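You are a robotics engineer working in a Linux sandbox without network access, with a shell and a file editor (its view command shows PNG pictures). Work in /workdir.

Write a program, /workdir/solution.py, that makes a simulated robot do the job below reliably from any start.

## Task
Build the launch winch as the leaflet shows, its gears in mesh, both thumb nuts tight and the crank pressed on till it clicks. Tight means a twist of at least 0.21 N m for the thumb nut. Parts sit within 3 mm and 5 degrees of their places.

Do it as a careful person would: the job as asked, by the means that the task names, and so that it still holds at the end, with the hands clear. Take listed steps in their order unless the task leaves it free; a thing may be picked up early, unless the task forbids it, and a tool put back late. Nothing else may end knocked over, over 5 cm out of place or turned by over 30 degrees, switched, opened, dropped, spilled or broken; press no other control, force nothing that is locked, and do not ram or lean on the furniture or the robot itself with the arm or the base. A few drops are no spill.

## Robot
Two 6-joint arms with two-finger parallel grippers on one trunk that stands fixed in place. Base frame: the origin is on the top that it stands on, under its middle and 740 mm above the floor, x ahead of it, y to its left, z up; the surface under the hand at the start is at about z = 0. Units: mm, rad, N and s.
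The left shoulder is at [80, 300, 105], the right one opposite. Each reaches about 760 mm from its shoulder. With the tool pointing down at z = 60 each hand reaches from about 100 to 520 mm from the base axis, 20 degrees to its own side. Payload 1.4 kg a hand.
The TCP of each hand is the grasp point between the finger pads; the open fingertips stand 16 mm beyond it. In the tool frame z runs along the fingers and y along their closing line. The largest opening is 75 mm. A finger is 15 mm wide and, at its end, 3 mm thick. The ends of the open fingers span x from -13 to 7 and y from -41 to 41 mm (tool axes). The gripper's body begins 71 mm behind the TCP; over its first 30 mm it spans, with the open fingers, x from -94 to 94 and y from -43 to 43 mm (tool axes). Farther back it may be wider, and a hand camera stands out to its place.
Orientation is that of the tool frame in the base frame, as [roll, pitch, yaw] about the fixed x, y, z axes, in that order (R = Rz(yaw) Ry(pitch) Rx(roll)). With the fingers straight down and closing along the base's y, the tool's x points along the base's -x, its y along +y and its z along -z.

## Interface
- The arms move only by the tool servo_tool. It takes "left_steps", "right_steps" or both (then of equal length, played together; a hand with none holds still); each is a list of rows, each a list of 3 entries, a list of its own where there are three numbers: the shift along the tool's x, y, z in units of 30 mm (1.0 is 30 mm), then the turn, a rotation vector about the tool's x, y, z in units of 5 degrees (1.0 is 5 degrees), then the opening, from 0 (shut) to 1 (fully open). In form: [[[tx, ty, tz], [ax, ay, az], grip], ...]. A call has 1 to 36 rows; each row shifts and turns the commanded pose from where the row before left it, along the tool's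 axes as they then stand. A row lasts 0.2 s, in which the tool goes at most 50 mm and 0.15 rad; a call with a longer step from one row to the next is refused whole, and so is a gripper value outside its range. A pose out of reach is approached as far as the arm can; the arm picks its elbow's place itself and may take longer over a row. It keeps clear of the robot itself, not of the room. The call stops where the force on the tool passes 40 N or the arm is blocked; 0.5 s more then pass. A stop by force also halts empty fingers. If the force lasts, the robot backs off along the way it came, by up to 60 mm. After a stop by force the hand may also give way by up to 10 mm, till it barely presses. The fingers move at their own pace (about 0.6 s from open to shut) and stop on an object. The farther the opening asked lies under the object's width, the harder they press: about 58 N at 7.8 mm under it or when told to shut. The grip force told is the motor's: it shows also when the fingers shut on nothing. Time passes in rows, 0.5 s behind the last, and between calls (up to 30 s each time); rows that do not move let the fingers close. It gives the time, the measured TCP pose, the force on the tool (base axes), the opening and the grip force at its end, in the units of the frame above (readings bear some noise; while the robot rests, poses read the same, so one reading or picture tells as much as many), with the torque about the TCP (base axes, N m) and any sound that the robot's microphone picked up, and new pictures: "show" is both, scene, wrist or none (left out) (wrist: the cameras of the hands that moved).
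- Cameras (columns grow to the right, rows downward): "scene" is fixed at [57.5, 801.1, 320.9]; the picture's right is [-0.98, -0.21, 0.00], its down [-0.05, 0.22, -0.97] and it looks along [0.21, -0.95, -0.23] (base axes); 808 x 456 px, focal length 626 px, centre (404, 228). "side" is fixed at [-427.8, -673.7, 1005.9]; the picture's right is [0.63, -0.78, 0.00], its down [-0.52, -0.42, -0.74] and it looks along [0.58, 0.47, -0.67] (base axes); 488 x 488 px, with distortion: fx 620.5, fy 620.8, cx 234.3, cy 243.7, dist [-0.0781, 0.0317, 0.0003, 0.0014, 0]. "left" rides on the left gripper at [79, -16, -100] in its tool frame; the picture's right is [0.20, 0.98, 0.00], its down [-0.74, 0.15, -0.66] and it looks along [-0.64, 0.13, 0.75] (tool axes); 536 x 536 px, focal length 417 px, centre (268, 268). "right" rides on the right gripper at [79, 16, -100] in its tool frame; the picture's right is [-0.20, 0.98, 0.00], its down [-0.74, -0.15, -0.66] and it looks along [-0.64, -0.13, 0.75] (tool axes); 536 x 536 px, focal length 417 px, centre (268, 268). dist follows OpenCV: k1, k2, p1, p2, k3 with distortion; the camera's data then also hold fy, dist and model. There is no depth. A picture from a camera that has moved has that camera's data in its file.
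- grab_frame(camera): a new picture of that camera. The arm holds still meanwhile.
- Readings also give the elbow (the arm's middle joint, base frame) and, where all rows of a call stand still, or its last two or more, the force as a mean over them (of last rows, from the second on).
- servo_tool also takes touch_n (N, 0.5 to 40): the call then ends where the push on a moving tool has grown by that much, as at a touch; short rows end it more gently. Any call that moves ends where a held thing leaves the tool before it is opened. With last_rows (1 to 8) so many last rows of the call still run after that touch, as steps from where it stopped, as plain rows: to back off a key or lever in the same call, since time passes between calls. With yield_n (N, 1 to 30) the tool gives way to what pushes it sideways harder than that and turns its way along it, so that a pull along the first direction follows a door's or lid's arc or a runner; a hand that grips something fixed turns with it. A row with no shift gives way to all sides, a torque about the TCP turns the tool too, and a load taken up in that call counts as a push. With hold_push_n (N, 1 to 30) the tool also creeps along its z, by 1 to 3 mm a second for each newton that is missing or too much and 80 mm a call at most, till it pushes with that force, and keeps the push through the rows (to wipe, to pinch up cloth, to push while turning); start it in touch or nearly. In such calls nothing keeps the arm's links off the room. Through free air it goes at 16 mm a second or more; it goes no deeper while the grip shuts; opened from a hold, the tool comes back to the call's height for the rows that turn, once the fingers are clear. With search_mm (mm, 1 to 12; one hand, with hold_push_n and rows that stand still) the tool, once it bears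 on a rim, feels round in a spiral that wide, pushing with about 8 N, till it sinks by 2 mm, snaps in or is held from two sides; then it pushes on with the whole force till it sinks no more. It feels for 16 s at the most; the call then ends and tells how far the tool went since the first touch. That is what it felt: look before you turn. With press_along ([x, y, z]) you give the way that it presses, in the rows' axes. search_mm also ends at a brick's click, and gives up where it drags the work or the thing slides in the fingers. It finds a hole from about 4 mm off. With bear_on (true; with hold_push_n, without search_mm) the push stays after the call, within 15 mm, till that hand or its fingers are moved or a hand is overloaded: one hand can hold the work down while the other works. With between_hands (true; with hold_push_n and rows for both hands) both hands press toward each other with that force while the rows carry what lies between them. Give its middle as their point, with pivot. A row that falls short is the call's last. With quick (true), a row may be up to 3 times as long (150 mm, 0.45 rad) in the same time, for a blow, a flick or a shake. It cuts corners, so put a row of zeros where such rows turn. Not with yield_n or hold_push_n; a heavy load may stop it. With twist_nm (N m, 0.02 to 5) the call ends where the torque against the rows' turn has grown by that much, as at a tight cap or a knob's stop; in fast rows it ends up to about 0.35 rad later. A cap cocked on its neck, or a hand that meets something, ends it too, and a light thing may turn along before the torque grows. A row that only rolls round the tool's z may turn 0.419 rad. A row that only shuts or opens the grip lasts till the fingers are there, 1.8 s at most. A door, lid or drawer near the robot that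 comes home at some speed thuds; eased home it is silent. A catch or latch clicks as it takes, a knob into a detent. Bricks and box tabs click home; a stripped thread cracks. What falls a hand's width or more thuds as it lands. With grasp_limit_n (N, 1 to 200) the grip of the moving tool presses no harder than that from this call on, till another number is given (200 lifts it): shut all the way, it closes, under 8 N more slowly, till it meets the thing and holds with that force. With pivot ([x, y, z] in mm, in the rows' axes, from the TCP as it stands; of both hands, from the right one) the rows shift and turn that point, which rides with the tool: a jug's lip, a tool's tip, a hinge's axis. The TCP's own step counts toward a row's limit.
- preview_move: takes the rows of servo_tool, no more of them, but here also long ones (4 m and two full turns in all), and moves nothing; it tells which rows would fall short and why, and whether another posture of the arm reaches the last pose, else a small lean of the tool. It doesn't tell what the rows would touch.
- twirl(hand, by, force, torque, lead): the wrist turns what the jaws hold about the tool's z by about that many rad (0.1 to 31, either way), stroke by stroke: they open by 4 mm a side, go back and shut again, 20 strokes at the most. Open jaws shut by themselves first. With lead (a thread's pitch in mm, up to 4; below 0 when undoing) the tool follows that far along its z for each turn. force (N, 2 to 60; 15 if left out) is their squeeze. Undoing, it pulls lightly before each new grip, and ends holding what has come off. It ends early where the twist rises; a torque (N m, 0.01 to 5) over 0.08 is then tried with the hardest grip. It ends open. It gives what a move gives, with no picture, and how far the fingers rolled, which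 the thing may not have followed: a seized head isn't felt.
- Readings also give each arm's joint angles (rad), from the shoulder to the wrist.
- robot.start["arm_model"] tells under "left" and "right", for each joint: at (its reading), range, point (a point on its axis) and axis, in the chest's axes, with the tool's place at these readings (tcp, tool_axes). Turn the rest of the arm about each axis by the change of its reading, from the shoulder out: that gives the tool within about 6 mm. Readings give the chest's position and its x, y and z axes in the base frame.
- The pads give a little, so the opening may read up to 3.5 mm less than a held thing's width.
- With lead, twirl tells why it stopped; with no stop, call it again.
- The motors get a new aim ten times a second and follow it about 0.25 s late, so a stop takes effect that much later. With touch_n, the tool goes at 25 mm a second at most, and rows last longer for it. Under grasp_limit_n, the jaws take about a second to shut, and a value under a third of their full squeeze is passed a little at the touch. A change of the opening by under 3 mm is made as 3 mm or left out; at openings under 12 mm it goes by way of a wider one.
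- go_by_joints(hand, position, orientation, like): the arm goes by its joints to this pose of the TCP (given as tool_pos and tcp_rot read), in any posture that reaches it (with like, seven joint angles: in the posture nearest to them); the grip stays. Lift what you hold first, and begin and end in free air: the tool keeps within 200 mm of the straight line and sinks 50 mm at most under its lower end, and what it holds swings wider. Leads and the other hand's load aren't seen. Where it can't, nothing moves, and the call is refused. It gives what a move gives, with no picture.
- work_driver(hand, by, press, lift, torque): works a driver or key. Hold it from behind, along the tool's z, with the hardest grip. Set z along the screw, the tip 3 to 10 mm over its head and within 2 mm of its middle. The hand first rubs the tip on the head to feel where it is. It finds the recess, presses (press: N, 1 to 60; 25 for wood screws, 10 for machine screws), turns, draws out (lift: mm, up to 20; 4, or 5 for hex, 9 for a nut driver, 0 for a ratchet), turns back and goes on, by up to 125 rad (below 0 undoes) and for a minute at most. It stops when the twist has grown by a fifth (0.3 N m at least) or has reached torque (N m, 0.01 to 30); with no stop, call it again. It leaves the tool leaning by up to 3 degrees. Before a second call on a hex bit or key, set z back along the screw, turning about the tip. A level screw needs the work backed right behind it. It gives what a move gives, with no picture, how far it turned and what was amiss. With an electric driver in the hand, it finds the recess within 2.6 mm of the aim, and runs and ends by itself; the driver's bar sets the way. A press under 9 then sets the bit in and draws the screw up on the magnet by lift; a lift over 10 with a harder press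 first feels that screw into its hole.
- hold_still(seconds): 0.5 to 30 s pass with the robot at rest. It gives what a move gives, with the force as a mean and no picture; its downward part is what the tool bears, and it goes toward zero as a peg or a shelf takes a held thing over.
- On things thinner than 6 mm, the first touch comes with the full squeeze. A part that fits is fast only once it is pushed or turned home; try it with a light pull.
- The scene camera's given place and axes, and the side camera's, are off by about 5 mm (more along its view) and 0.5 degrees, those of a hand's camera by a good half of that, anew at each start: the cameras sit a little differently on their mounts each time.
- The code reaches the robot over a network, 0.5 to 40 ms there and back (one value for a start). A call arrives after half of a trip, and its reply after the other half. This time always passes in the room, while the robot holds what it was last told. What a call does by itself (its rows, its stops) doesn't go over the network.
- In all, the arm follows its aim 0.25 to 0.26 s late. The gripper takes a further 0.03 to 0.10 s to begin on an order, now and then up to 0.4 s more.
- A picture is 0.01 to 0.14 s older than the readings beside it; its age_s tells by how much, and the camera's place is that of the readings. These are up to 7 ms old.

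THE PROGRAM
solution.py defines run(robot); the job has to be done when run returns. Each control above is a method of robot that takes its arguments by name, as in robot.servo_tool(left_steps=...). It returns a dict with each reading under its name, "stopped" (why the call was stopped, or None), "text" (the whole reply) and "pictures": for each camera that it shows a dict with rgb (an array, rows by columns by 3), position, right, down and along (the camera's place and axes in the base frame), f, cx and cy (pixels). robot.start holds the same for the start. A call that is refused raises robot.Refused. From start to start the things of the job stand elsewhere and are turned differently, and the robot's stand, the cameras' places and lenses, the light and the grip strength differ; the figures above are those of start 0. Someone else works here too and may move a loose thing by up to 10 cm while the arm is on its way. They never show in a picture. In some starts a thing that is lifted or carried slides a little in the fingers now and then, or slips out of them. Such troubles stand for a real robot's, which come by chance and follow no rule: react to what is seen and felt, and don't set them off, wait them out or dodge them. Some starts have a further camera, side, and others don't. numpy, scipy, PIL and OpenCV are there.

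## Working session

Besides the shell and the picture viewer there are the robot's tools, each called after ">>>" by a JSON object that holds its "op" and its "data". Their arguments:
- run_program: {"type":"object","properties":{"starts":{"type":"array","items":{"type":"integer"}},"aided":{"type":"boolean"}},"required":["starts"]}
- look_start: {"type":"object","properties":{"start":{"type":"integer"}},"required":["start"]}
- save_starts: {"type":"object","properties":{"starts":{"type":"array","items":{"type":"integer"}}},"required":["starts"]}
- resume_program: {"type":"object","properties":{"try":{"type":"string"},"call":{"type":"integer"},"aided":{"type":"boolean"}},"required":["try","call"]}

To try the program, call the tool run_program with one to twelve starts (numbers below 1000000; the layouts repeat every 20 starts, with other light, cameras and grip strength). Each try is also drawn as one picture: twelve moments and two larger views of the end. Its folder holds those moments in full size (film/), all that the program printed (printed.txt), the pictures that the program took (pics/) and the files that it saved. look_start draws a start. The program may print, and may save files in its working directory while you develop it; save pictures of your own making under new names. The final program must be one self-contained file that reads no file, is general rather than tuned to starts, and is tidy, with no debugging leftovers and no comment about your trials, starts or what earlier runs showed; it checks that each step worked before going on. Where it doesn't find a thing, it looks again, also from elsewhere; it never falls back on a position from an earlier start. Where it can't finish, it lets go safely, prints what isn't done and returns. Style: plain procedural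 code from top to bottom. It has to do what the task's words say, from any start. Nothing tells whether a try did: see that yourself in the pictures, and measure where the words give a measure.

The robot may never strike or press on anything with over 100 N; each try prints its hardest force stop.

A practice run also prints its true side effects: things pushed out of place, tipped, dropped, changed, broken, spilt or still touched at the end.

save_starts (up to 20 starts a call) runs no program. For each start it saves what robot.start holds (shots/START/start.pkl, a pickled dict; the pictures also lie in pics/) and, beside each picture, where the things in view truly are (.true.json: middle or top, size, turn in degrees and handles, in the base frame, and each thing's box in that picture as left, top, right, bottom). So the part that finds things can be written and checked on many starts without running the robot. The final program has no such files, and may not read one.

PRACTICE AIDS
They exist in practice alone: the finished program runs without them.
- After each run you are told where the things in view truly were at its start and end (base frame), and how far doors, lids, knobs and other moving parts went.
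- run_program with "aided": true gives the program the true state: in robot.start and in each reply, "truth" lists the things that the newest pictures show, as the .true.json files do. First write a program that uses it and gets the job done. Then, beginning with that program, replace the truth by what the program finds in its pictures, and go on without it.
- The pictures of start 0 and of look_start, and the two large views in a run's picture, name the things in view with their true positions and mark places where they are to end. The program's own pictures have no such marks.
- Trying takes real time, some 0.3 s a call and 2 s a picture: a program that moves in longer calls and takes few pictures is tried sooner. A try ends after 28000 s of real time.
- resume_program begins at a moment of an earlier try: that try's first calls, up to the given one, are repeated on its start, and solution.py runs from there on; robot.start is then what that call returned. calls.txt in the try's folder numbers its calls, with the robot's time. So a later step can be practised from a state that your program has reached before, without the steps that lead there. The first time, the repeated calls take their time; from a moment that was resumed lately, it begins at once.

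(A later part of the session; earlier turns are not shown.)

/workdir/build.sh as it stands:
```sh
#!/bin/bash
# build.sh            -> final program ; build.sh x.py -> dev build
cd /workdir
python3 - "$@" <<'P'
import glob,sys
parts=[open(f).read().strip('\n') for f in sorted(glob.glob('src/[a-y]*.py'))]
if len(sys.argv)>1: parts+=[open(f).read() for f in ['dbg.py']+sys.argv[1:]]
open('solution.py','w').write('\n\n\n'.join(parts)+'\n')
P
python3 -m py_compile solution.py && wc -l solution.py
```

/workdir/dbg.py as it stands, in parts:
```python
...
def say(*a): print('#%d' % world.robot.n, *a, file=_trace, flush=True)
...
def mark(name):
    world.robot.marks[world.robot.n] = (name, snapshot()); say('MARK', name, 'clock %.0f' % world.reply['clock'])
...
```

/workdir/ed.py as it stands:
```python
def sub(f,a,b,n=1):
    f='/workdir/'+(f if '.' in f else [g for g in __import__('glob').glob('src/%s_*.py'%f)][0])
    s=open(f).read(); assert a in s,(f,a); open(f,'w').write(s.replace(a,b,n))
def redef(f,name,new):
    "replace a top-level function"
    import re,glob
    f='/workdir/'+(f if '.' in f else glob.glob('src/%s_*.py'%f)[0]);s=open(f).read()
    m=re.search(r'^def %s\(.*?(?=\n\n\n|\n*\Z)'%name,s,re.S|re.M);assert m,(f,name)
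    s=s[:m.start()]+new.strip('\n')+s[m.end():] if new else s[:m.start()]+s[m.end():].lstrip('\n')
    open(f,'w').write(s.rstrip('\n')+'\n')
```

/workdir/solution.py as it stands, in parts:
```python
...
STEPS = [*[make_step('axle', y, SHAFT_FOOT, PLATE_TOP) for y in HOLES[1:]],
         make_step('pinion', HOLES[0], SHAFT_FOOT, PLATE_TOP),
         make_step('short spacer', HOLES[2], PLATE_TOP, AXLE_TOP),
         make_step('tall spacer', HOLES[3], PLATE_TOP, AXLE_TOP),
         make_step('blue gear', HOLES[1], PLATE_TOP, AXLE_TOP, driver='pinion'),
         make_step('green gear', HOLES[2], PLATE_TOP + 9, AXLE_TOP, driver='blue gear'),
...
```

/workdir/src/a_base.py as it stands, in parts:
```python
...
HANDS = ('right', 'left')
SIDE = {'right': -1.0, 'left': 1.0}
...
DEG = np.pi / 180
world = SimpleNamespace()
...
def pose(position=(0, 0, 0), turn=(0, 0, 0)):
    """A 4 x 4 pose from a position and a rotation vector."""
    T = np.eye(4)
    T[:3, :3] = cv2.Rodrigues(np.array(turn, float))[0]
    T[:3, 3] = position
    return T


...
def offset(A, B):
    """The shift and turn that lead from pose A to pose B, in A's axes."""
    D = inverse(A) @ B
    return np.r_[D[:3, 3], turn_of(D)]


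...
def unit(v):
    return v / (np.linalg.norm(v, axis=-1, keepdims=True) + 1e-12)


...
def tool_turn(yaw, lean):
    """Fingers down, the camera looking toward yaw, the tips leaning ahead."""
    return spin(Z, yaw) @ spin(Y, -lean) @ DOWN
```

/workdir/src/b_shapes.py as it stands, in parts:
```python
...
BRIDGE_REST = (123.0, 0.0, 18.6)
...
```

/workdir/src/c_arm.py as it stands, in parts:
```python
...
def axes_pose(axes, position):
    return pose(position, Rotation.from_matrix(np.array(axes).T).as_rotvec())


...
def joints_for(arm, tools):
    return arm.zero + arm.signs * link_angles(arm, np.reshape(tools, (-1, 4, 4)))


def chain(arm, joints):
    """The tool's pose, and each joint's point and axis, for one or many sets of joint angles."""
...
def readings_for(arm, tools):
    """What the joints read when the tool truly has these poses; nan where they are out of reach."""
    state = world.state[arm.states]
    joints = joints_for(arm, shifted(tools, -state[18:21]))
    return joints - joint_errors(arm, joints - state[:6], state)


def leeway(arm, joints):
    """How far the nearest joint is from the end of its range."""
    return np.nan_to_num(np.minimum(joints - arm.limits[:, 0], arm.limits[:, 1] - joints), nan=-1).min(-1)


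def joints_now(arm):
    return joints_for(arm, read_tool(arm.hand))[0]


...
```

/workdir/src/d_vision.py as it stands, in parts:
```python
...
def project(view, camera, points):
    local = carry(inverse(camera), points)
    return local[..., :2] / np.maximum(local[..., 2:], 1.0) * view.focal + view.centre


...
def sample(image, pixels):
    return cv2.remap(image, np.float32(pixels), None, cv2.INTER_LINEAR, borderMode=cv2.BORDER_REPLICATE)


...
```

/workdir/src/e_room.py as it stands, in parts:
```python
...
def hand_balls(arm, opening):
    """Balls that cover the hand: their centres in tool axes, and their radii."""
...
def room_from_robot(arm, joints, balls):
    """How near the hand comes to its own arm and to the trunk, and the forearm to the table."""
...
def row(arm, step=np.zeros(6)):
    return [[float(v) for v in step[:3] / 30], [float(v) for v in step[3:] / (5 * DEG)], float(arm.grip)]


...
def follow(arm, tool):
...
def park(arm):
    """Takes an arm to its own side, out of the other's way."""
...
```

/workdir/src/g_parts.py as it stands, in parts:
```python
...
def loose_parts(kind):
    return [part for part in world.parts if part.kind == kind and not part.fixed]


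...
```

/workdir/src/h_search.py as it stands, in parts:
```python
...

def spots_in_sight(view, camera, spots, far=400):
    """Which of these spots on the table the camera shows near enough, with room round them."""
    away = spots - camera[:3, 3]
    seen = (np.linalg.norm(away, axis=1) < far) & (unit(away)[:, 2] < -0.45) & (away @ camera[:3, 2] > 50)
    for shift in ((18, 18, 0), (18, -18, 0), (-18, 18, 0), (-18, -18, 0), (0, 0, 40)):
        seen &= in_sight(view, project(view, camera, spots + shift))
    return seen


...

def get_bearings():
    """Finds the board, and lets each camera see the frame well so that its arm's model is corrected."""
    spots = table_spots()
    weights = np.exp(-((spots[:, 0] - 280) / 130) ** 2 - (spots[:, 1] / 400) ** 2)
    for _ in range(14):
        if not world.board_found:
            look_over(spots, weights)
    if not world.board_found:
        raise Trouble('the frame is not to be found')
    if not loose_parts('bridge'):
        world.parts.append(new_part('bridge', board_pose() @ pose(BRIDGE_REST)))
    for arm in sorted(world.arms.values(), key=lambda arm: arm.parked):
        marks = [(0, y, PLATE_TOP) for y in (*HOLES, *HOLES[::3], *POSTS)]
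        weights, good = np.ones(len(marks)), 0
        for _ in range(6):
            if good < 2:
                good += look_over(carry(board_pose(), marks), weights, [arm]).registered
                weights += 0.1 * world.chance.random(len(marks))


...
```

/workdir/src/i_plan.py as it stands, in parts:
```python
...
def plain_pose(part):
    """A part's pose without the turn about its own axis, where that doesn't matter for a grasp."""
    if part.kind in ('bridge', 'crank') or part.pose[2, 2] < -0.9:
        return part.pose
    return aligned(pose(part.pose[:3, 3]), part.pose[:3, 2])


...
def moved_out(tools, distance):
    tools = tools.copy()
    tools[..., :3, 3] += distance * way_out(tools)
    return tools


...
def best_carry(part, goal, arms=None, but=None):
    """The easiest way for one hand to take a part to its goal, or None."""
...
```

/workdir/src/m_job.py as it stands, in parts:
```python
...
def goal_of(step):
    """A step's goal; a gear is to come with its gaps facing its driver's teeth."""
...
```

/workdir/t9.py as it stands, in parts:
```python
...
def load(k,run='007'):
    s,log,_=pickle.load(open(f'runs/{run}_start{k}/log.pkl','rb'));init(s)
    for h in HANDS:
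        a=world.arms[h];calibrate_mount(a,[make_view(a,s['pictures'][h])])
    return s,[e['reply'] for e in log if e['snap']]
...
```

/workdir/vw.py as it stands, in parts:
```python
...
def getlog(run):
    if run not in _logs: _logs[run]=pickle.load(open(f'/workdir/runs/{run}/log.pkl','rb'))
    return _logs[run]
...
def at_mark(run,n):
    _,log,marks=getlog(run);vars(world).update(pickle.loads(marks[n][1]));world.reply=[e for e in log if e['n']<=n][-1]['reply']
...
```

View /workdir/v/a.png

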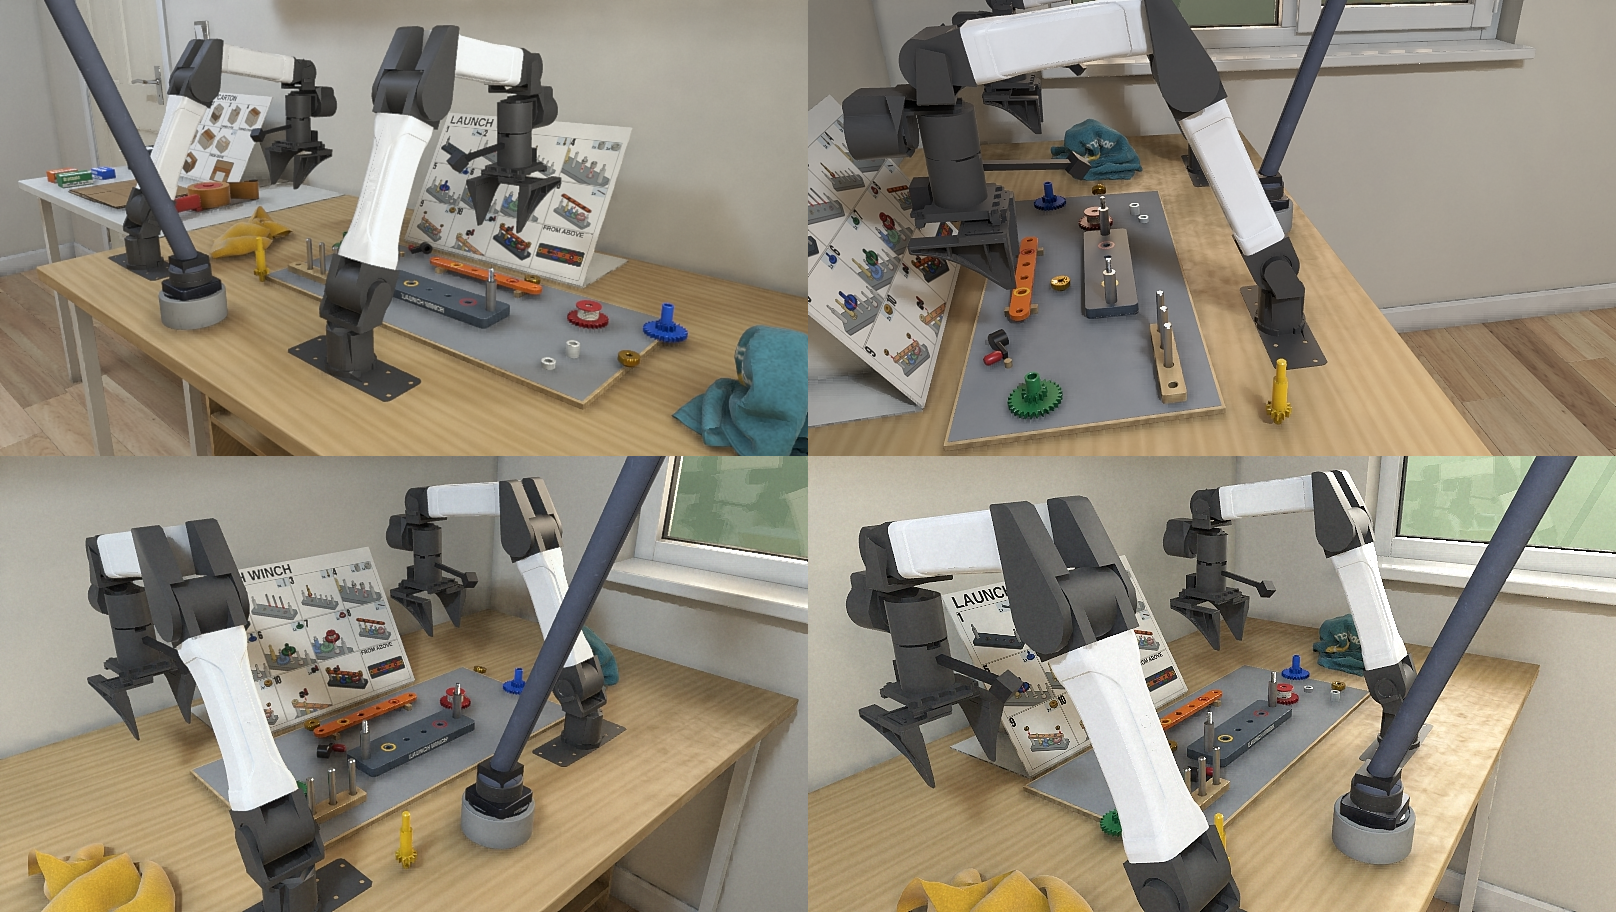

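```bash
cd /workdir && export OMP_NUM_THREADS=1 && python3 - <<'P'
from ed import *
sub('h','''def spots_in_sight(view, camera, spots, far=400):
    """Which of these spots on the table the camera shows near enough, with room round them."""
    away = spots - camera[:3, 3]
    seen = (np.linalg.norm(away, axis=1) < far) & (unit(away)[:, 2] < -0.45) & (away @ camera[:3, 2] > 50)
    for shift in ((18, 18, 0), (18, -18, 0), (-18, 18, 0), (-18, -18, 0), (0, 0, 40)):
''','''def spots_in_sight(view, camera, spots):
    """Which of these spots the camera shows near enough, with room round them: a frame's, till that is found."""
    away, span = spots - camera[:3, 3], 18 if world.board_found else 85
    seen = (np.linalg.norm(away, axis=1) < 400) & (unit(away)[:, 2] < -0.45) & (away @ camera[:3, 2] > 50)
    for shift in ((18, span, 0), (18, -span, 0), (-18, span, 0), (-18, -span, 0), (0, 0, 40)):
''')
sub('h','''def get_bearings():''','''def frame_hint(picture):
    """Roughly where the frame stands, going by the orange bridge beside it in the fixed camera's picture."""
    view = SimpleNamespace(focal=picture['f'], centre=np.array([picture['cx'], picture['cy']]))
    spots = np.dstack([*np.meshgrid(np.arange(200, 480, 4), np.arange(-500, 500, 4)), np.full((250, 70), 25)])
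    pixels = project(view, axes_pose([picture['right'], picture['down'], picture['along']], picture['position']), spots)
    red, green, blue = np.moveaxis(np.log(sample(np.float32(picture['rgb']), pixels) + 8), 2, 0)
    orange = (red - green > 0.55) & (green - blue > 0.5) & (np.abs(pixels - view.centre) < view.centre).all(-1)
    bar = cv2.GaussianBlur(np.float32(orange), (0, 0), sigmaX=3, sigmaY=22, borderType=cv2.BORDER_CONSTANT)
    return spots.reshape(-1, 3)[bar.argmax()] - BRIDGE_REST


def get_bearings():''')
sub('h','''    for _ in range(14):
''','''    weights += 30 * np.exp(-(np.linalg.norm(spots - frame_hint(world.robot.start['pictures']['scene']), axis=1) / 40) ** 2)
    for _ in range(24):
''')
P
python3 - <<'P'
from dev import *
for s in range(20):
    st=pickle.load(open(f'shots/{s}/start.pkl','rb'))
    T=[t for f in glob.glob(f'shots/{s}/**/*.true.json',recursive=True) for t in (lambda j:j if isinstance(j,list) else j.get('things',j.get('truth')))(json.load(open(f))) if t['name']=='winch frame']
    print(s,list(st['pictures']),frame_hint(st['pictures']['scene'])[:2]-T[0]['centre'][:2] if T else None, 'dist' in st['pictures']['scene'])
P
```

```text
0 ['scene', 'right', 'left', 'side'] [-8. 48.] False
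1 ['scene', 'right', 'left', 'side'] [16. -4.] False
2 ['scene', 'right', 'left', 'side'] [-8. -8.] False
3 ['scene', 'right', 'left', 'side'] [-12. -28.] False
4 ['scene', 'right', 'left', 'side'] [-12.  48.] False
5 ['scene', 'right', 'left', 'side'] [-12.  60.] False
6 ['scene', 'right', 'left', 'side'] [0. 0.] False
7 ['scene', 'right', 'left', 'side'] [-20. -44.] False
8 ['scene', 'right', 'left', 'side'] [ 16. -16.] False
9 ['scene', 'right', 'left', 'side'] [16. 12.] False
10 ['scene', 'right', 'left', 'side'] None False
11 ['scene', 'right', 'left', 'side'] [-12.  22.] False
12 ['scene', 'right', 'left', 'side'] [4. 4.] False
13 ['scene', 'right', 'left', 'side'] [ 24. -20.] False
14 ['scene', 'right', 'left', 'side'] [-16. -16.] False
15 ['scene', 'right', 'left', 'side'] [-24.  24.] False
16 ['scene', 'right', 'left', 'side'] [-8. 66.] False
17 ['scene', 'right', 'left', 'side'] None False
18 ['scene', 'right', 'left', 'side'] [ 0. 50.] False
19 ['scene', 'right', 'left', 'side'] [-158. -390.] False
```

```bash
cd /workdir && ./tr 015_start4 150 175 | tail -32 | head -24; echo; ./tr 015_start10 120 145 | head -30; python3 - <<'P'
import pickle
for r,ns in (('015_start4',range(156,162)),('015_start10',range(124,131))):
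    _,log,_=pickle.load(open(f'/workdir/runs/{r}/log.pkl','rb'))
    for e in log:
        if e['n'] in ns: print(r,e['n'],len(e['args'].get('left_steps',[])),e['reply']['left_tool_pos'],e['reply']['left_joint angles'],e['reply']['stopped'],[l for l in e['reply']['text'].split('\n') if not l.startswith(('left','right','ch','clock'))])
P
```

```text
 job()
 ~~~^^
 File "solution.py", line 2184, in job
 do_step(step)
 ~~~~~~~^^^^^^
 File "solution.py", line 2067, in do_step
 set_in(step)
 ~~~~~~^^^^^^
 File "solution.py", line 2137, in g
 try: r = f(*a, **k)
 ~^^^^^^^^^
 File "solution.py", line 2048, in set_in
 arm = fetch(step.kind, goal)
 File "solution.py", line 2030, in fetch
 pick_up(part, goal, plan)
 ~~~~~~~^^^^^^^^^^^^^^^^^^
 File "solution.py", line 2137, in g
 try: r = f(*a, **k)
 ~^^^^^^^^^
 File "solution.py", line 1707, in pick_up
 travel(arm, moved_out(plain_pose(part) @ plan.grasp, 40))
 ~~~~~~^^^^^^^^^^^^^^^^^^^^^^^^^^^^^^^^^^^^^^^^^^^^^^^^^^^
 File "solution.py", line 883, in travel
 follow(arm, tool)

#120 feel 4 8 err [-0.65 0.14 0.16] 0.2deg [-0.9 -62.5 30.3 | 0.1 -0.3 yaw -74.5] F[0.7 -2.9 0.2] w8.5
#121 look l pic 48 reg held 0.85 [-0.9 -62.5 30.3 | 0.0 -0.3 yaw -74.4]
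#122 feel 4 8 err [0.48 0.21 -0.74] 0.2deg [0.2 -62.9 28.9 | 0.1 0.1 yaw -74.4] F[0.5 -2.9 -0.4] w8.5
#123 look l pic 49 reg held 0.88 [-0.8 -63.6 28.9 | 0.1 0.3 yaw -74.6]
#124 feel 4 8 err [-0.46 -0.19 -0.24] 0.3deg [-0.8 -63.6 28.9 | 0.1 0.3 yaw -74.6] F[1.3 -1.9 0.5] w8.5
#125 look l pic 50 reg held 0.88 [-0.7 -63.5 29.0 | 0.1 0.3 yaw -74.6]
#126 feel 1.5 6 err [0.82 0.45 1.8 ] 0.1deg [0.1 -62.9 21.4 | 0.1 0.2 yaw -74.6] F[0. -1.9 0.7] w8.5
#127 look l pic 51 reg held 0.82 [0.3 -64.5 22.0 | 0.0 1.5 yaw -74.5]
#128 feel 1.5 7 err [-0.94 -0.21 2.49] 0.2deg [-0.7 -64.8 12.1 | 0.1 1.6 yaw -74.6] F[-0.4 -0.6 4.5] w8.5
#129 look l pic 52 reg held 0.87 [0.2 -64.8 12.4 | -0.0 1.7 yaw -74.6]
#130 glide err [0.48 0.19 -1.1 ] 0.0deg [0.7 -64.6 12.8 | -0.0 1.7 yaw -74.6] F[0.8 0.6 2. ] w8.5
#131 opening 17.0 F[-0.9 1.6 -0.3] w16.5
#132 glide err [1.6 -2.47 -1.27] 0.9deg F[-1.1 1.7 -1.1] w16.5
#133 look l pic 53 reg tool [0.8 -64.8 94.6 | 0.2 -18.3 yaw 89.6]
#133 check axle True 0.91 [-0.0 -63.0 12.9 | 0.1 0.1 yaw -74.4]
#133 === STEP pinion 57.0
#133 plan pinion [-212.8 211.2 -1.3 | 0.0 0.0 yaw 6.6] left cost 1.5 lean 16
#134 ! follow the arm was stopped: stopped in row 9 (left hand): the arm was blocked (arm near the robot's body); the commanded pose is now the measur
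#134 ! pick_up the arm was stopped: stopped in row 9 (left hand): the arm was blocked (arm near the robot's body); the commanded pose is now the measu
#134 ! set_in the arm was stopped: stopped in row 9 (left hand): the arm was blocked (arm near the robot's body); the commanded pose is now the measur
#134 plan pinion [-212.8 211.2 -1.3 | 0.0 0.0 yaw 6.6] left cost 1.5 lean 16
#136 ! follow the arm fell short
#136 ! pick_up the arm fell short
#136 ! set_in the arm fell short
#136 plan pinion [-212.8 211.2 -1.3 | 0.0 0.0 yaw 6.6] left cost 1.5 lean 16
#138 ! follow the arm fell short
#138 ! pick_up the arm fell short
#138 ! set_in the arm fell short
#138 plan pinion [-212.8 211.2 -1.3 | 0.0 0.0 yaw 6.6] left cost 1.5 lean 16
#140 ! follow the arm fell short
015_start4 156 1 [127.8, -125.3, 137.8] [1.466, 0.494, 0.0, 1.155, 1.18, 1.59, -0.468] None []
015_start4 157 25 [223.2, 483.6, 182.5] [-0.857, -0.068, 0.0, 1.644, 1.391, 1.574, 0.079] None []
015_start4 158 0 [223.3, 483.4, 182.5] [-0.857, -0.068, 0.0, 1.644, 1.391, 1.573, 0.079] None []
015_start4 159 0 [223.3, 483.3, 182.4] [-0.857, -0.068, 0.0, 1.644, 1.391, 1.573, 0.079] None []
015_start4 160 0 [223.2, 483.1, 182.4] [-0.857, -0.068, 0.0, 1.646, 1.391, 1.573, 0.079] None []
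015_start4 161 0 [223.2, 483.1, 182.4] [-0.857, -0.068, 0.0, 1.646, 1.391, 1.573, 0.079] None []
015_start10 124 2 [225.1, -134.8, 95.4] [1.189, 0.597, 0.0, 1.166, 1.026, 1.417, -0.391] None []
015_start10 125 1 [225.1, -134.7, 95.5] [1.189, 0.597, 0.0, 1.168, 1.026, 1.417, -0.391] None []
015_start10 126 9 [226.0, -134.4, 87.9] [1.187, 0.595, 0.0, 1.197, 0.998, 1.415, -0.393] None []
015_start10 127 1 [226.0, -134.4, 87.8] [1.187, 0.595, 0.0, 1.197, 0.997, 1.415, -0.393] None []
015_start10 128 11 [225.1, -134.8, 77.9] [1.189, 0.593, 0.0, 1.239, 0.955, 1.415, -0.393] None []
015_start10 129 1 [225.1, -134.8, 77.9] [1.189, 0.593, 0.0, 1.239, 0.955, 1.415, -0.393] None []
015_start10 130 2 [225.6, -134.6, 78.3] [1.187, 0.593, 0.0, 1.239, 0.956, 1.415, -0.393] None []
```

```bash
cd /workdir && export OMP_NUM_THREADS=1 && grep -a '^#' runs/015_start4/trace.txt | awk '{n=substr($1,2)+0; if (n>=154 && n<=166) print}' | cut -c1-170; python3 - <<'P'
from vw import *
for r,ns in (('015_start4',range(157,164)),('015_start10',range(133,138))):
    _,log,marks=getlog(r)
    for e in log:
        if e['n'] in ns:
            h='left' if 'left_steps' in e['args'] else 'right'
            print(r,e['n'],h,len(e['args'][h+'_steps']),e['reply'][h+'_tool_pos'],e['reply'][h+'_tcp_rot'],e['reply'][h+'_joint angles'],e['reply'][h+'_elbow'],e['reply']['stopped'],[l for l in e['reply']['text'].split('\n') if not l.startswith(('left','right','ch','clock'))])
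    print(sorted(marks)[-6:])
at_mark('015_start4',156)
for a in world.arms.values(): print(a.limits)
P
```

```text
#154 follow r [-68.4 -431.2 184.9 | 7.7 -9.1 yaw 130.2] miss 3.7 F[0.5 0.4 0. ] w74.9
#155 follow l [-152.1 -83.1 139.9 | 3.5 -19.7 yaw 63.5] miss 13.6 F[-0.9  1.9 -0.7] w74.9
#156 look l pic 63 NOREG slip [-0.  0.  0.] tool [-161.8 -75.8 134.9 | 2.8 -19.0 yaw 63.6] 2.5s
#157 follow l [-71.6 551.8 184.9 | 7.7 9.2 yaw -129.8] miss 7.3 F[1.1 1.1 0.9] w74.9
#158 follow r [14.9 -328.3 209.9 | 14.1 -5.0 yaw 89.6] miss 4.6 F[ 0.8 -1.1  0.1] w74.9
#159 look r pic 64 reg slip [0.43 0.02 0.04] tool [18.8 -329.8 209.6 | 14.4 -5.4 yaw 89.5] 1.2s
#160 follow r [-152.9 203.3 139.9 | 3.3 19.7 yaw -28.7] miss 7.0 F[-0.9 -1.7 -2. ] w74.9
#161 look r pic 65 reg slip [0.19 1.61 1.24] tool [-151.6 204.5 144.4 | 3.1 19.3 yaw -29.8] 2.7s
#162 follow r [-173.3 85.0 144.9 | 0.0 0.0 yaw -64.8] miss 7.0 F[0.4 1.9 1.1] w74.9
#163 look r pic 66 NOREG slip [-0.  0.  0.] tool [-168.9 89.3 141.8 | 1.1 0.7 yaw -63.7] 1.8s
#163 plan pinion [-165.7 292.9 -1.1 | 0.1 0.1 yaw -2.8] right cost 2.6 lean 24 0.5s
#165   ! follow the arm fell short
#165   ! pick_up the arm fell short
#165   ! set_in the arm fell short
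#166 MARK recovered clock 361
#166 plan pinion [-165.7 292.9 -1.1 | 0.1 0.1 yaw -2.8] right cost 1.8 lean 24 0.2s
015_start4 157 left 25 [223.2, 483.6, 182.5] [-3.131, 0.173, -2.206] [-0.857, -0.068, 0.0, 1.644, 1.391, 1.574, 0.079] [60.9, 301.9, 367.9] None []
015_start4 158 right 8 [307.5, -389.6, 209.6] [2.892, 0.077, 1.541] [-0.529, -0.152, 0.0, 1.642, 1.396, 1.518, 1.07] [43.0, -290.1, 366.1] None []
015_start4 159 right 1 [307.6, -389.2, 209.3] [2.894, 0.075, 1.538] [-0.527, -0.152, 0.0, 1.644, 1.396, 1.518, 1.073] [43.0, -290.1, 366.1] None []
015_start4 160 right 34 [137.3, 140.6, 148.3] [-2.824, 0.139, -0.546] [1.494, 0.449, 0.0, 1.215, 1.134, 1.593, -1.084] [70.1, -166.0, 342.8] None []
015_start4 161 right 1 [137.4, 140.7, 148.3] [-2.824, 0.138, -0.544] [1.494, 0.449, 0.0, 1.215, 1.134, 1.595, -1.086] [70.1, -166.0, 342.8] None []
015_start4 162 right 8 [118.5, 23.5, 143.4] [-3.133, -0.004, -1.136] [1.466, 0.368, 0.0, 1.314, 1.457, 1.58, -0.539] [72.1, -184.9, 350.9] None []
015_start4 163 right 1 [118.3, 23.4, 143.4] [-3.133, -0.003, -1.14] [1.466, 0.368, 0.0, 1.314, 1.457, 1.58, -0.536] [72.1, -185.8, 351.0] None []
[128, 131, 166, 168, 170, 172]
015_start10 133 left 1 [225.5, -137.0, 104.8] [3.137, 0.398, 1.529] [1.19, 0.592, 0.0, 1.14, 1.044, 1.415, -0.393] [122.0, 144.9, 324.1] None []
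015_start10 134 left 12 [46.5, 12.4, 148.3] [-3.1, 0.337, 1.526] [1.593, -0.08, 0.0, 1.805, 1.08, 1.522, -0.023] [59.9, 301.0, 368.1] stopped in row 9 (left hand): the arm was blocked (arm near the robot's body); the commanded pose is now the measured one ['stops so far: 1', "stopped in row 9 (left hand): the arm was blocked (arm near the robot's body); the commanded pose is now the measured one"]
015_start10 135 left 6 [26.9, 49.0, 140.0] [-3.091, 0.323, 1.501] [1.67, -0.204, 0.0, 1.944, 1.077, 1.529, 0.026] [62.9, 332.9, 364.0] None ['stops so far: 1']
015_start10 136 left 5 [26.5, 49.8, 139.1] [-3.091, 0.321, 1.506] [1.672, -0.206, 0.0, 1.948, 1.077, 1.532, 0.035] [63.0, 333.8, 363.2] None ['stops so far: 1']
015_start10 137 left 5 [26.5, 49.8, 139.1] [-3.091, 0.321, 1.506] [1.672, -0.206, 0.0, 1.948, 1.077, 1.532, 0.035] [63.0, 333.8, 363.2] None ['stops so far: 1']
[130, 133, 134, 136, 138, 140]Traceback (most recent call last):
  File "<stdin>", line 9, in <module>
  File "/workdir/vw.py", line 16, in at_mark
    _,log,marks=getlog(run);vars(world).update(pickle.loads(marks[n][1]));world.reply=[e for e in log if e['n']<=n][-1]['reply']
                                                            ~~~~~^^^
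KeyError: 156
```

```bash
cd /workdir && export OMP_NUM_THREADS=1 && grep -n preview *.py | head; grep -rl preview runs/*/calls.txt | head; python3 - <<'P'
from vw import *
for r,ns in (('015_start4',range(164,169)),):
    _,log,marks=getlog(r)
    for e in log:
        if e['n'] in ns:
            h='left' if 'left_steps' in e['args'] else 'right'
            print(r,e['n'],h,len(e['args'][h+'_steps']),e['reply'][h+'_tool_pos'],e['reply'][h+'_tcp_rot'],e['reply'][h+'_joint angles'],e['reply'][h+'_elbow'],e['reply']['stopped'],[l for l in e['reply']['text'].split('\n') if not l.startswith(('left','right','ch','clock'))])
at_mark('015_start4',166)
for a in world.arms.values(): print(a.limits,a.points)
p=loose_parts('pinion')[0];g=goal_of(STEPS[3]);pl=best_carry(p,g);T=moved_out(plain_pose(p)@pl.grasp,40);print(T,readings_for(pl.arm,T))
print(getlog('015_start4')[0].keys())
P
head -c 1500 runs/001_start0/printed.txt
```

```text
runs/003_start0/calls.txt
015_start4 164 right 8 [124.1, 200.7, 106.8] [-3.136, 0.354, -1.532] [1.44, 0.864, 0.0, 0.661, 1.264, 1.517, -0.161] [89.0, -81.1, 277.0] None []
015_start4 165 right 3 [123.3, 203.3, 107.0] [3.14, 0.365, -1.55] [1.44, 0.867, 0.0, 0.656, 1.257, 1.515, -0.141] [88.9, -81.0, 276.0] None []
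015_start4 166 right 5 [124.1, 207.1, 123.9] [3.14, 0.38, -1.55] [1.438, 0.93, 0.0, 0.471, 1.363, 1.513, -0.141] [91.0, -70.0, 263.1] None []
015_start4 167 right 3 [124.1, 207.1, 124.1] [3.14, 0.38, -1.55] [1.438, 0.93, 0.0, 0.469, 1.365, 1.513, -0.141] [91.0, -70.0, 263.1] None []
015_start4 168 right 3 [124.1, 207.1, 124.1] [3.14, 0.38, -1.55] [1.438, 0.93, 0.0, 0.469, 1.365, 1.513, -0.141] [91.0, -70.0, 263.1] None []
[[-2.58  3.02]
 [-1.54  2.06]
 [ 0.03  3.05]
 [-1.54  1.54]
 [ 0.03  3.11]
 [-2.06  2.06]] [[  60.  -300.    64.1]
 [  80.  -299.9  105. ]
 [ 191.  -299.4  344.5]
 [ 441.8 -298.2  371.3]
 [ 481.9 -298.1  297.6]
 [ 442.7 -297.9  262. ]]
[[-2.58  3.02]
 [-1.54  2.06]
 [ 0.03  3.05]
 [-1.54  1.54]
 [ 0.03  3.11]
 [-2.06  2.06]] [[ 60.  300.   64.1]
 [ 80.  299.9 105. ]
 [190.7 299.3 344.7]
 [441.6 298.  371.1]
 [481.7 297.8 297.4]
 [442.4 297.8 261.8]]
[[ -0.    -1.    -0.   125.71]
 [ -0.91   0.     0.41 230.79]
 [ -0.41   0.    -0.91  93.64]
 [  0.     0.     0.     1.  ]] [[ 1.44  0.94  0.56  1.22  1.51 -0.09]]
dict_keys(['stopped', 'text', 'clock', 'left_tool_pos', 'left_tcp_rot', 'left_contact_force', 'left_wrist_torque', 'left_grip_width', 'left_grasp_force', 'left_joint angles', 'left_elbow', 'right_tool_pos', 'right_tcp_rot', 'right_contact_force', 'right_wrist_torque', 'right_grip_width', 'right_grasp_force', 'right_joint angles', 'right_elbow', 'chest position', 'chest axes', 'truth', 'pictures', 'arm_model'])head: cannot open 'runs/001_start0/printed.txt' for reading: No such file or directory
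```

```bash
cd /workdir && grep -n preview runs/003_start0/calls.txt | head -3 | cut -c1-300; grep -n -i -B1 -A8 "row" runs/003_start0/printed.txt | head -40 | cut -c1-400; cat t12.py
```

```text
61:61 52.7 s preview_move
60-[ 297. -163.  127.] err [0.  0.2 0.7] [ 0.34 -0.07  0.52] None [0.524, 0.169, 0.0, 1.63, 1.337, 1.566, -0.009] [-1.3, -1.1, 0.2] 52.7
61:right hand would fall short: row 1 (row 1: joint 4 at its end (1 is at the shoulder); short by 102.0 mm and 0.0 rad; no clear posture reaches the last pose from here; it does with the tool turned by [0.262, -0.454, 0.0] rad about the base axes)
from t9 import *
import dev
def scene(k):
    start=pickle.load(open(f'shots/{k}/start.pkl','rb'));init(start)
    D={}
    for f in glob.glob(f'shots/{k}/pics/*.true.json'):
        j=json.load(open(f));j=j if isinstance(j,list) else j.get('things',j)
        for t in j:D[(t['name'],tuple(t.get('centre',t.get('middle',()))))]=t
    TT=list(D.values());fr=([t['centre'] for t in TT if t['name']=='winch frame']+[np.array(t['centre'])-(35,0,0) for t in TT if t['name']=='winch board']+[{10:(235,-60,0),17:(235,-160,0),19:(235,-110,0)}.get(k)])[0]
    world.state[-4:-2]=fr[:2];world.board_found=True
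    for a in world.arms.values():
        v=make_view(a,start['pictures'][a.hand]);a.lens=SimpleNamespace(size=v.size,focal=v.focal,centre=v.centre,mask=v.mask)
    for t in TT:
        kd=kind_of(t)
        if not kd:continue
        c=np.array(t['centre'],float);T=pose((*c[:2],0),Z*t['yaw']*DEG)
        if kd=='crank' and t['tilt']>45:T=T@spin(Y,12*DEG)@spin(X,np.pi/2)@pose((-9,0,-19))
        elif kd=='bridge':T=pose((*c[:2],10))
        else:T=T@spin(Y,t['tilt']*DEG)
        P=part_balls(kd,T)[:,:3];T=shifted(T,Z*((10 if kd=='bridge' else 0)-(P[:,2]-ground_at(P)).min()))
        world.parts.append(new_part(kd,T))
    return fr
if __name__=='__main__':
  for k in map(int,sys.argv[1:]):
    fr=scene(k);t=time.time();out=[]
    B=board_pose()
    steps=[('axle',HOLES[i],11.6,15) for i in(1,2,3)]+[('pinion',57,11.6,15),('short spacer',-23,26.6,55),('tall spacer',-63,26.6,55),('blue gear',17,26.6,55),('green gear',-23,35.6,46),('drum',-63,44.6,37),('bridge',0,72.6,23),('nut',105,80.6,12),('nut',-105,80.6,12),('crank',57,83,13)]
    for kd,y,z,e in steps:
        g=make_goal(B@pose((0,y,z)),e)
        if kd=='bridge':g.headings=[0]
        if kd=='nut':g.leans=(0,);g.swing=np.array([-50,50])*DEG
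        P=sorted([p for p in world.parts if p.kind==kd and not p.fixed],key=lambda p:np.linalg.norm(p.pose[:3,3]-goal_pose(g)[:3,3]))
        if not P:out.append(kd[:5]+'?');continue
        p=P[0];pl=best_carry(p,g);tag=''
        if not pl:
            r=best_relay(p,g);tag='RELAY';pl=r and r[0]
        if tag or kd=='crank' or not pl or pl.cost>4:out.append('%s %s'%(kd[:5],tag)+('%s%.0f/%.1f'%(pl.arm.hand[0],np.arctan2(-pl.grasp[2,0],-pl.grasp[2,2])/DEG,pl.cost) if pl else 'FAIL'))
        p.pose=goal_pose(g);p.fixed=True
    print(k,fr[:2],'%.0fs'%(time.time()-t),' | '.join(out))
```

```bash
cd /workdir && cat > x7.py <<'E'
def job():
    rng=np.random.default_rng(int(world.reply['left_tool_pos'][2]*10));D=[]
    for hand in HANDS:
        arm=world.arms[hand];other=[a for a in world.arms.values() if a is not arm][0]
        park(other);s=SIDE[hand]
        follow(arm,pose((290,s*100,150))@tool_turn(-s*0.7,0.1))
        n=0
        while n<330:
            p=np.array([rng.uniform(-60,260),s*rng.uniform(-380,420),rng.uniform(20,220)])
            T=pose(p)@tool_turn(rng.uniform(0,6.3),rng.uniform(-40,45)*DEG)
            q=joints_for(arm,T)[0]
            if not leeway(arm,q)>0.06: continue
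            if room_from_robot(arm,q[None],hand_balls(arm,40))[0]>90 and np.linalg.norm((p-other.points[0])[:2])>200: continue
            n+=1
            Q=np.linspace(joints_now(arm),q,21);P=chain(arm,Q)[0]
            rows=[row(arm,offset(a,b)) for a,b in zip(P,P[1:])]
            try: r=world.robot.robot.preview_move(**{hand+'_steps':rows})
            except Exception as e: say(e);continue
            D.append((hand,Q,joints_now(other),{k:v for k,v in r.items() if k!='truth'}))
    pickle.dump(D,open('prev.pkl','wb'));mark('end')
E
./build.sh x7.py
```

```text
2203 solution.py
```

>>> {"op": "run_program", "data": {"starts": [4], "aided": true}}

```text
start 4: the program ran to its end; ended at 31 s after 664 calls; force stops 0; side effects: none; picture: runs/016_start4/film.png
truly, at the start (base frame, mm): steel axle middle [225.0, 190.0, 44.0], turned -90.0 degrees; steel axle middle [225.0, 154.0, 44.0], turned -90.0 degrees; steel axle middle [225.0, 118.0, 44.0], turned -90.0 degrees; pinion shaft middle [119.0, 221.0, 42.0], turned 90.0 degrees; short spacer middle [309.0, -336.0, 14.0], turned -4.0 degrees; tall spacer middle [215.0, -292.0, 18.0], turned -90.0 degrees; double gear middle [410.0, -367.0, 32.0], turned 98.0 degrees; double gear middle [286.0, 193.0, 27.0], turned -62.0 degrees; drum gear middle [300.0, -240.0, 23.0], turned -80.0 degrees; bridge plate middle [408.0, -60.0, 23.0], turned -90.0 degrees; thumb nut middle [356.0, -56.0, 16.0], turned 12.0 degrees; thumb nut middle [386.0, -304.0, 16.0], turned -169.0 degrees; winch crank middle [455.0, 140.0, 19.0], turned 89.0 degrees; duster middle [281.0, 464.0, 18.0], its own corners [[375.0, 516.0, 5.0], [372.0, 429.0, 10.0], [190.0, 457.0, 1.0], [243.0, 550.0, 1.0]], 25%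 lying open; winch frame middle [285.0, -60.0, 51.0], turned -90.0 degrees; winch board middle [320.0, -60.0, 11.0], turned -90.0 degrees
truly, at the end (base frame, mm): steel axle middle [225.0, 190.0, 44.0], turned -90.0 degrees; steel axle middle [225.0, 154.0, 44.0], turned -90.0 degrees; steel axle middle [225.0, 118.0, 44.0], turned -90.0 degrees; pinion shaft middle [119.0, 221.0, 42.0], turned 90.0 degrees; short spacer middle [309.0, -336.0, 14.0], turned -4.0 degrees; tall spacer middle [215.0, -292.0, 18.0], turned -90.0 degrees; double gear middle [410.0, -367.0, 32.0], turned 98.0 degrees; double gear middle [286.0, 193.0, 27.0], turned -62.0 degrees; drum gear middle [300.0, -240.0, 23.0], turned -80.0 degrees; bridge plate middle [408.0, -60.0, 23.0], turned -90.0 degrees; thumb nut middle [356.0, -56.0, 16.0], turned 12.0 degrees; thumb nut middle [386.0, -304.0, 16.0], turned -169.0 degrees; winch crank middle [455.0, 140.0, 19.0], turned 89.0 degrees; teal t-shirt middle [293.0, -561.0, 32.0], its own corners (two of the hem, then the upper outer ends) [[214.0, -565.0, 1.0], [286.0, -557.0, 1.0], [342.0, -659.0, 1.0], [238.0, -484.0, 1.0]], the middle of its top edge [377.0, -583.0, 5.0], 21% lying open; winch frame middle [285.0, -60.0, 51.0], turned -90.0 degrees; winch board middle [320.0, -60.0, 11.0], turned -90.0 degrees
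real 98 calls 4 clock 21
```

```bash
cd /workdir && python3 - <<'P'
import pickle,re,collections
D=pickle.load(open('runs/016_start4/prev.pkl','rb'));print(len(D),D[0][3].keys())
for d in D[:14]:print(d[3]['text'][:420])
print(collections.Counter(m for d in D for m in re.findall(r'row \d+: ([^;]*);',d[3]['text'])))
P
```

```text
660 dict_keys(['stopped', 'text', 'every row is in reach', 'pictures'])
every row is in reach
right hand would fall short: row 14, 15, 16, 17, 18, 19, 20 (row 14: the arm would meet the robot's body; short by 5.0 mm and 0.035 rad; no clear posture reaches the last pose from here)
right hand would fall short: row 15, 16, 17, 18, 19, 20 (row 15: the arm would meet the robot's body; short by 4.0 mm and 0.017 rad; no clear posture reaches the last pose from here)
right hand would fall short: row 17, 18, 19, 20 (row 17: the arm would meet the other arm; short by 27.0 mm and 0.052 rad; no clear posture reaches the last pose from here)
right hand would fall short: row 19, 20 (row 19: the arm would meet the robot's body; short by 10.0 mm and 0.035 rad; no clear posture reaches the last pose from here; it does with the tool turned by [-0.035, 0.244, 0.105] rad about the base axes)
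every row is in reach
every row is in reach
right hand would fall short: row 18, 19, 20 (row 18: the arm would meet the robot's body; short by 11.0 mm and 0.07 rad; no clear posture reaches the last pose from here)
every row is in reach
right hand would fall short: row 19, 20 (row 19: the arm would meet the robot's body; short by 13.0 mm and 0.087 rad; no clear posture reaches the last pose from here; it does with the tool turned by [0.052, -0.489, -0.157] rad about the base axes)
right hand would fall short: row 16, 17, 18, 19, 20 (row 16: the arm would meet the robot's body; short by 5.0 mm and 0.087 rad; no clear posture reaches the last pose from here)
every row is in reach
right hand would fall short: row 18, 19, 20 (row 18: the arm would meet the robot's body; short by 7.0 mm and 0.052 rad; no clear posture reaches the last pose from here)
every row is in reach
Counter({"the arm would meet the robot's body": 291, 'the arm would meet the other arm': 11})
```

```bash
cd /workdir && export OMP_NUM_THREADS=1 && cat > t17.py <<'E'
from vw import *
import re
at_mark('016_start4',4)
D=pickle.load(open('runs/016_start4/prev.pkl','rb'))
S={h:[] for h in HANDS}
for hand,Q,qo,r in D:
    m=re.search(r'row (\d+): ([^;]*);',r['text']);k=int(m.group(1)) if m else 21
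    S[hand]+=[(Q[i],0,qo) for i in range(max(k-6,1),k)]
    if m:S[hand].append((Q[k],1 if 'body' in m.group(2) else 2,qo))
def data(hand):
    arm=world.arms[hand];Q=np.array([s[0] for s in S[hand]]);L=np.array([s[1] for s in S[hand]]);return arm,Q,L,S[hand][0][2]
if __name__=='__main__':
  for hand in HANDS:
    arm,Q,L,qo=data(hand);room=room_from_robot(arm,Q,hand_balls(arm,75))
    print(hand,'ok',np.percentile(room[L==0],[0,1,5,25,50]),'fail',np.percentile(room[L==1],[0,25,50,75,95,100]),'other',room[L==2])
    T,links,_=chain(arm,Q)
    for i in np.flatnonzero((L>0)&(room>25))[:22]:print(L[i],'%.0f'%room[i],T[i,:3,3].round(),'z',T[i,:3,2],'x',T[i,:3,0],'wrist',links[i,3].round(),links[i,5].round())
E
python3 t17.py
```

```text
right ok [-20.42 -10.71   0.7   23.09  44.04] fail [-33.75 -13.95  -1.21   7.76  34.85 111.15] other [ 96.83  32.96  53.99  75.4  109.16 128.78  91.56]
2 97 [141. 274.  81.] z [ 0.14  0.55 -0.82] x [-0.19 -0.8  -0.57] wrist [121. 177. 304.] [131. 238. 214.]
1 82 [ 81. 180.  39.] z [-0.34  0.17 -0.93] x [ 0.78 -0.5  -0.37] wrist [101. 164. 283.] [ 90. 180. 177.]
1 30 [ 90. -18. 151.] z [ 0.05  0.02 -1.  ] x [ 0.76 -0.65  0.02] wrist [ 48.   6. 390.] [ 50.   8. 281.]
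1 55 [ 63. 164.  31.] z [-0.19  0.23 -0.95] x [ 0.57 -0.76 -0.3 ] wrist [ 69. 141. 274.] [ 62. 167. 169.]
1 25 [ 69. -98. 123.] z [ 0.07 -0.09 -0.99] x [ 0.22 -0.97  0.11] wrist [ 48. -32. 358.] [ 50. -43. 249.]
2 33 [ 60. 167. 132.] z [ 0.21  0.26 -0.94] x [-0.5  -0.8  -0.33] wrist [ 48. 139. 375.] [ 55. 167. 270.]
2 54 [ 76. 164.  51.] z [-0.02  0.14 -0.99] x [ 0.15 -0.98 -0.14] wrist [ 73. 174. 295.] [ 73. 189. 186.]
1 37 [ 128. -417.   50.] z [ 0.02  0.08 -1.  ] x [0.26 0.96 0.09] wrist [ 115. -479.  286.] [ 114. -471.  177.]
2 75 [ 93. 217. 103.] z [ 0.51  0.27 -0.82] x [0.8  0.19 0.56] wrist [-24. 150. 287.] [ -9. 174. 186.]
2 109 [-14. 223. 112.] z [-0.57  0.13 -0.81] x [-0.79  0.19  0.58] wrist [114. 186. 296.] [ 95. 198. 193.]
1 59 [111. 166.  47.] z [ 0.13  0.12 -0.99] x [-0.71 -0.68 -0.17] wrist [121. 167. 292.] [126. 181. 184.]
1 49 [ 36. 162. 110.] z [ 0.48  0.12 -0.87] x [0.85 0.21 0.49] wrist [-82. 136. 308.] [-64. 138. 203.]
1 35 [  26. -445.   65.] z [-0.17  0.06 -0.98] x [-0.77  0.62  0.17] wrist [  90. -488.  294.] [  83. -480.  186.]
1 26 [ 116. -112.   94.] z [ 0.42 -0.07 -0.91] x [ 0.79 -0.46  0.4 ] wrist [  8. -69. 300.] [ 26. -83. 195.]
1 29 [  5. -95. 148.] z [-0.33  0.08 -0.94] x [ 0.86 -0.4  -0.33] wrist [  24. -101.  392.] [ 11. -88. 286.]
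2 129 [ 36. 195. 171.] z [-0.49  0.36 -0.8 ] x [ 0.59 -0.54 -0.6 ] wrist [ 90. 131. 399.] [ 75. 172. 302.]
1 31 [125.  18. 125.] z [ 0.35  0.07 -0.93] x [ 0.85 -0.44  0.29] wrist [ 29.  22. 342.] [ 41.  28. 235.]
2 92 [106. 179.  47.] z [ 0.37  0.   -0.93] x [-0.92 -0.13 -0.37] wrist [ 84. 183. 291.] [ 97. 184. 184.]
1 38 [ 71. 179.  69.] z [ 0.09  0.3  -0.95] x [-0.24 -0.92 -0.31] wrist [ 66. 146. 311.] [ 70. 180. 207.]
1 35 [ 133. -404.   56.] z [ 0.22  0.4  -0.89] x [0.26 0.85 0.45] wrist [  88. -537.  252.] [  92. -494.  152.]
1 111 [ 98. 234.  63.] z [-0.35  0.22 -0.91] x [-0.82  0.4   0.42] wrist [190. 170. 269.] [180. 187. 164.]
left ok [-22.08  -9.7    2.17  23.33  45.32] fail [-36.02 -12.77  -2.12   9.61  36.69  79.06] other [ 90.49 103.11 108.14 100.96]
1 44 [105.  31. 142.] z [ 0.21  0.01 -0.98] x [0.65 0.74 0.15] wrist [ 40.  -6. 372.] [ 48.  -3. 264.]
1 25 [ 53. 142. 141.] z [ 0.21 -0.41 -0.89] x [ 0.5  -0.74  0.45] wrist [  4. 248. 342.] [  4. 228. 238.]
2 90 [ 132. -257.   84.] z [ 0.27 -0.45 -0.85] x [-0.34  0.78 -0.52] wrist [ 100. -180.  313.] [ 112. -231.  218.]
1 28 [ 68.  92. 120.] z [ 0.19 -0.12 -0.97] x [0.92 0.38 0.13] wrist [ -3. 100. 350.] [  3.  92. 241.]
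1 50 [  96. -184.   42.] z [-0.21 -0.55 -0.81] x [ 0.23  0.78 -0.58] wrist [115. -89. 266.] [ 114. -147.  174.]
1 30 [ 78.  83. 111.] z [ 0.23 -0.18 -0.96] x [0.96 0.22 0.19] wrist [  1. 110. 335.] [  7.  97. 228.]
2 103 [ 173. -205.   42.] z [ 0.6  -0.16 -0.78] x [-0.74  0.26 -0.62] wrist [ 103. -169.  270.] [ 126. -194.  171.]
1 51 [  77. -183.   83.] z [ 0.62 -0.12 -0.77] x [ 0.76 -0.15  0.64] wrist [ -61. -160.  257.] [ -38. -160.  156.]
1 39 [ 62.  87. 103.] z [-0.02 -0.08 -1.  ] x [ 0.31  0.95 -0.08] wrist [ 52.  65. 346.] [ 51.  56. 237.]
1 27 [106. -47.  97.] z [ 0.13 -0.01 -0.99] x [0.96 0.24 0.12] wrist [ 43. -55. 331.] [ 47. -56. 222.]
2 108 [ 152. -188.  171.] z [ 0.57 -0.3  -0.77] x [-0.65  0.4  -0.64] wrist [  85. -125.  394.] [ 107. -165.  299.]
1 25 [101.  -6. 117.] z [ 0.15 -0.07 -0.99] x [0.91 0.4  0.11] wrist [ 37.  -9. 350.] [ 42. -15. 242.]
1 52 [218. 165.  37.] z [ 0.49  0.03 -0.87] x [0.87 0.06 0.49] wrist [ 97. 164. 235.] [117. 157. 130.]
2 101 [ 159. -251.   62.] z [ 0.43 -0.36 -0.83] x [-0.57  0.6  -0.56] wrist [ 109. -186.  291.] [ 127. -230.  195.]
1 36 [ 89.  78. 168.] z [ 0.34 -0.12 -0.93] x [0.92 0.23 0.31] wrist [ -8.  88. 384.] [  4.  83. 277.]
1 45 [ 62. 440.  60.] z [ 0.11 -0.11 -0.99] x [ 0.62 -0.77  0.15] wrist [ 14. 500. 291.] [ 20. 487. 183.]
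1 79 [  60. -189.   52.] z [-0.35 -0.29 -0.89] x [ 0.64  0.62 -0.45] wrist [  89. -148.  291.] [  78. -179.  188.]
1 29 [102.  50. 145.] z [ 0.39 -0.17 -0.91] x [ 0.92 -0.    0.39] wrist [ -1.  84. 352.] [ 11.  73. 246.]
1 31 [ 75.  73. 126.] z [ 0.09  0.05 -0.99] x [0.25 0.96 0.08] wrist [ 49.  17. 362.] [ 52.  23. 253.]
1 33 [ 37.  12. 187.] z [-0.24 -0.16 -0.96] x [ 0.69  0.66 -0.28] wrist [ 47.  22. 431.] [ 38.   3. 325.]
```

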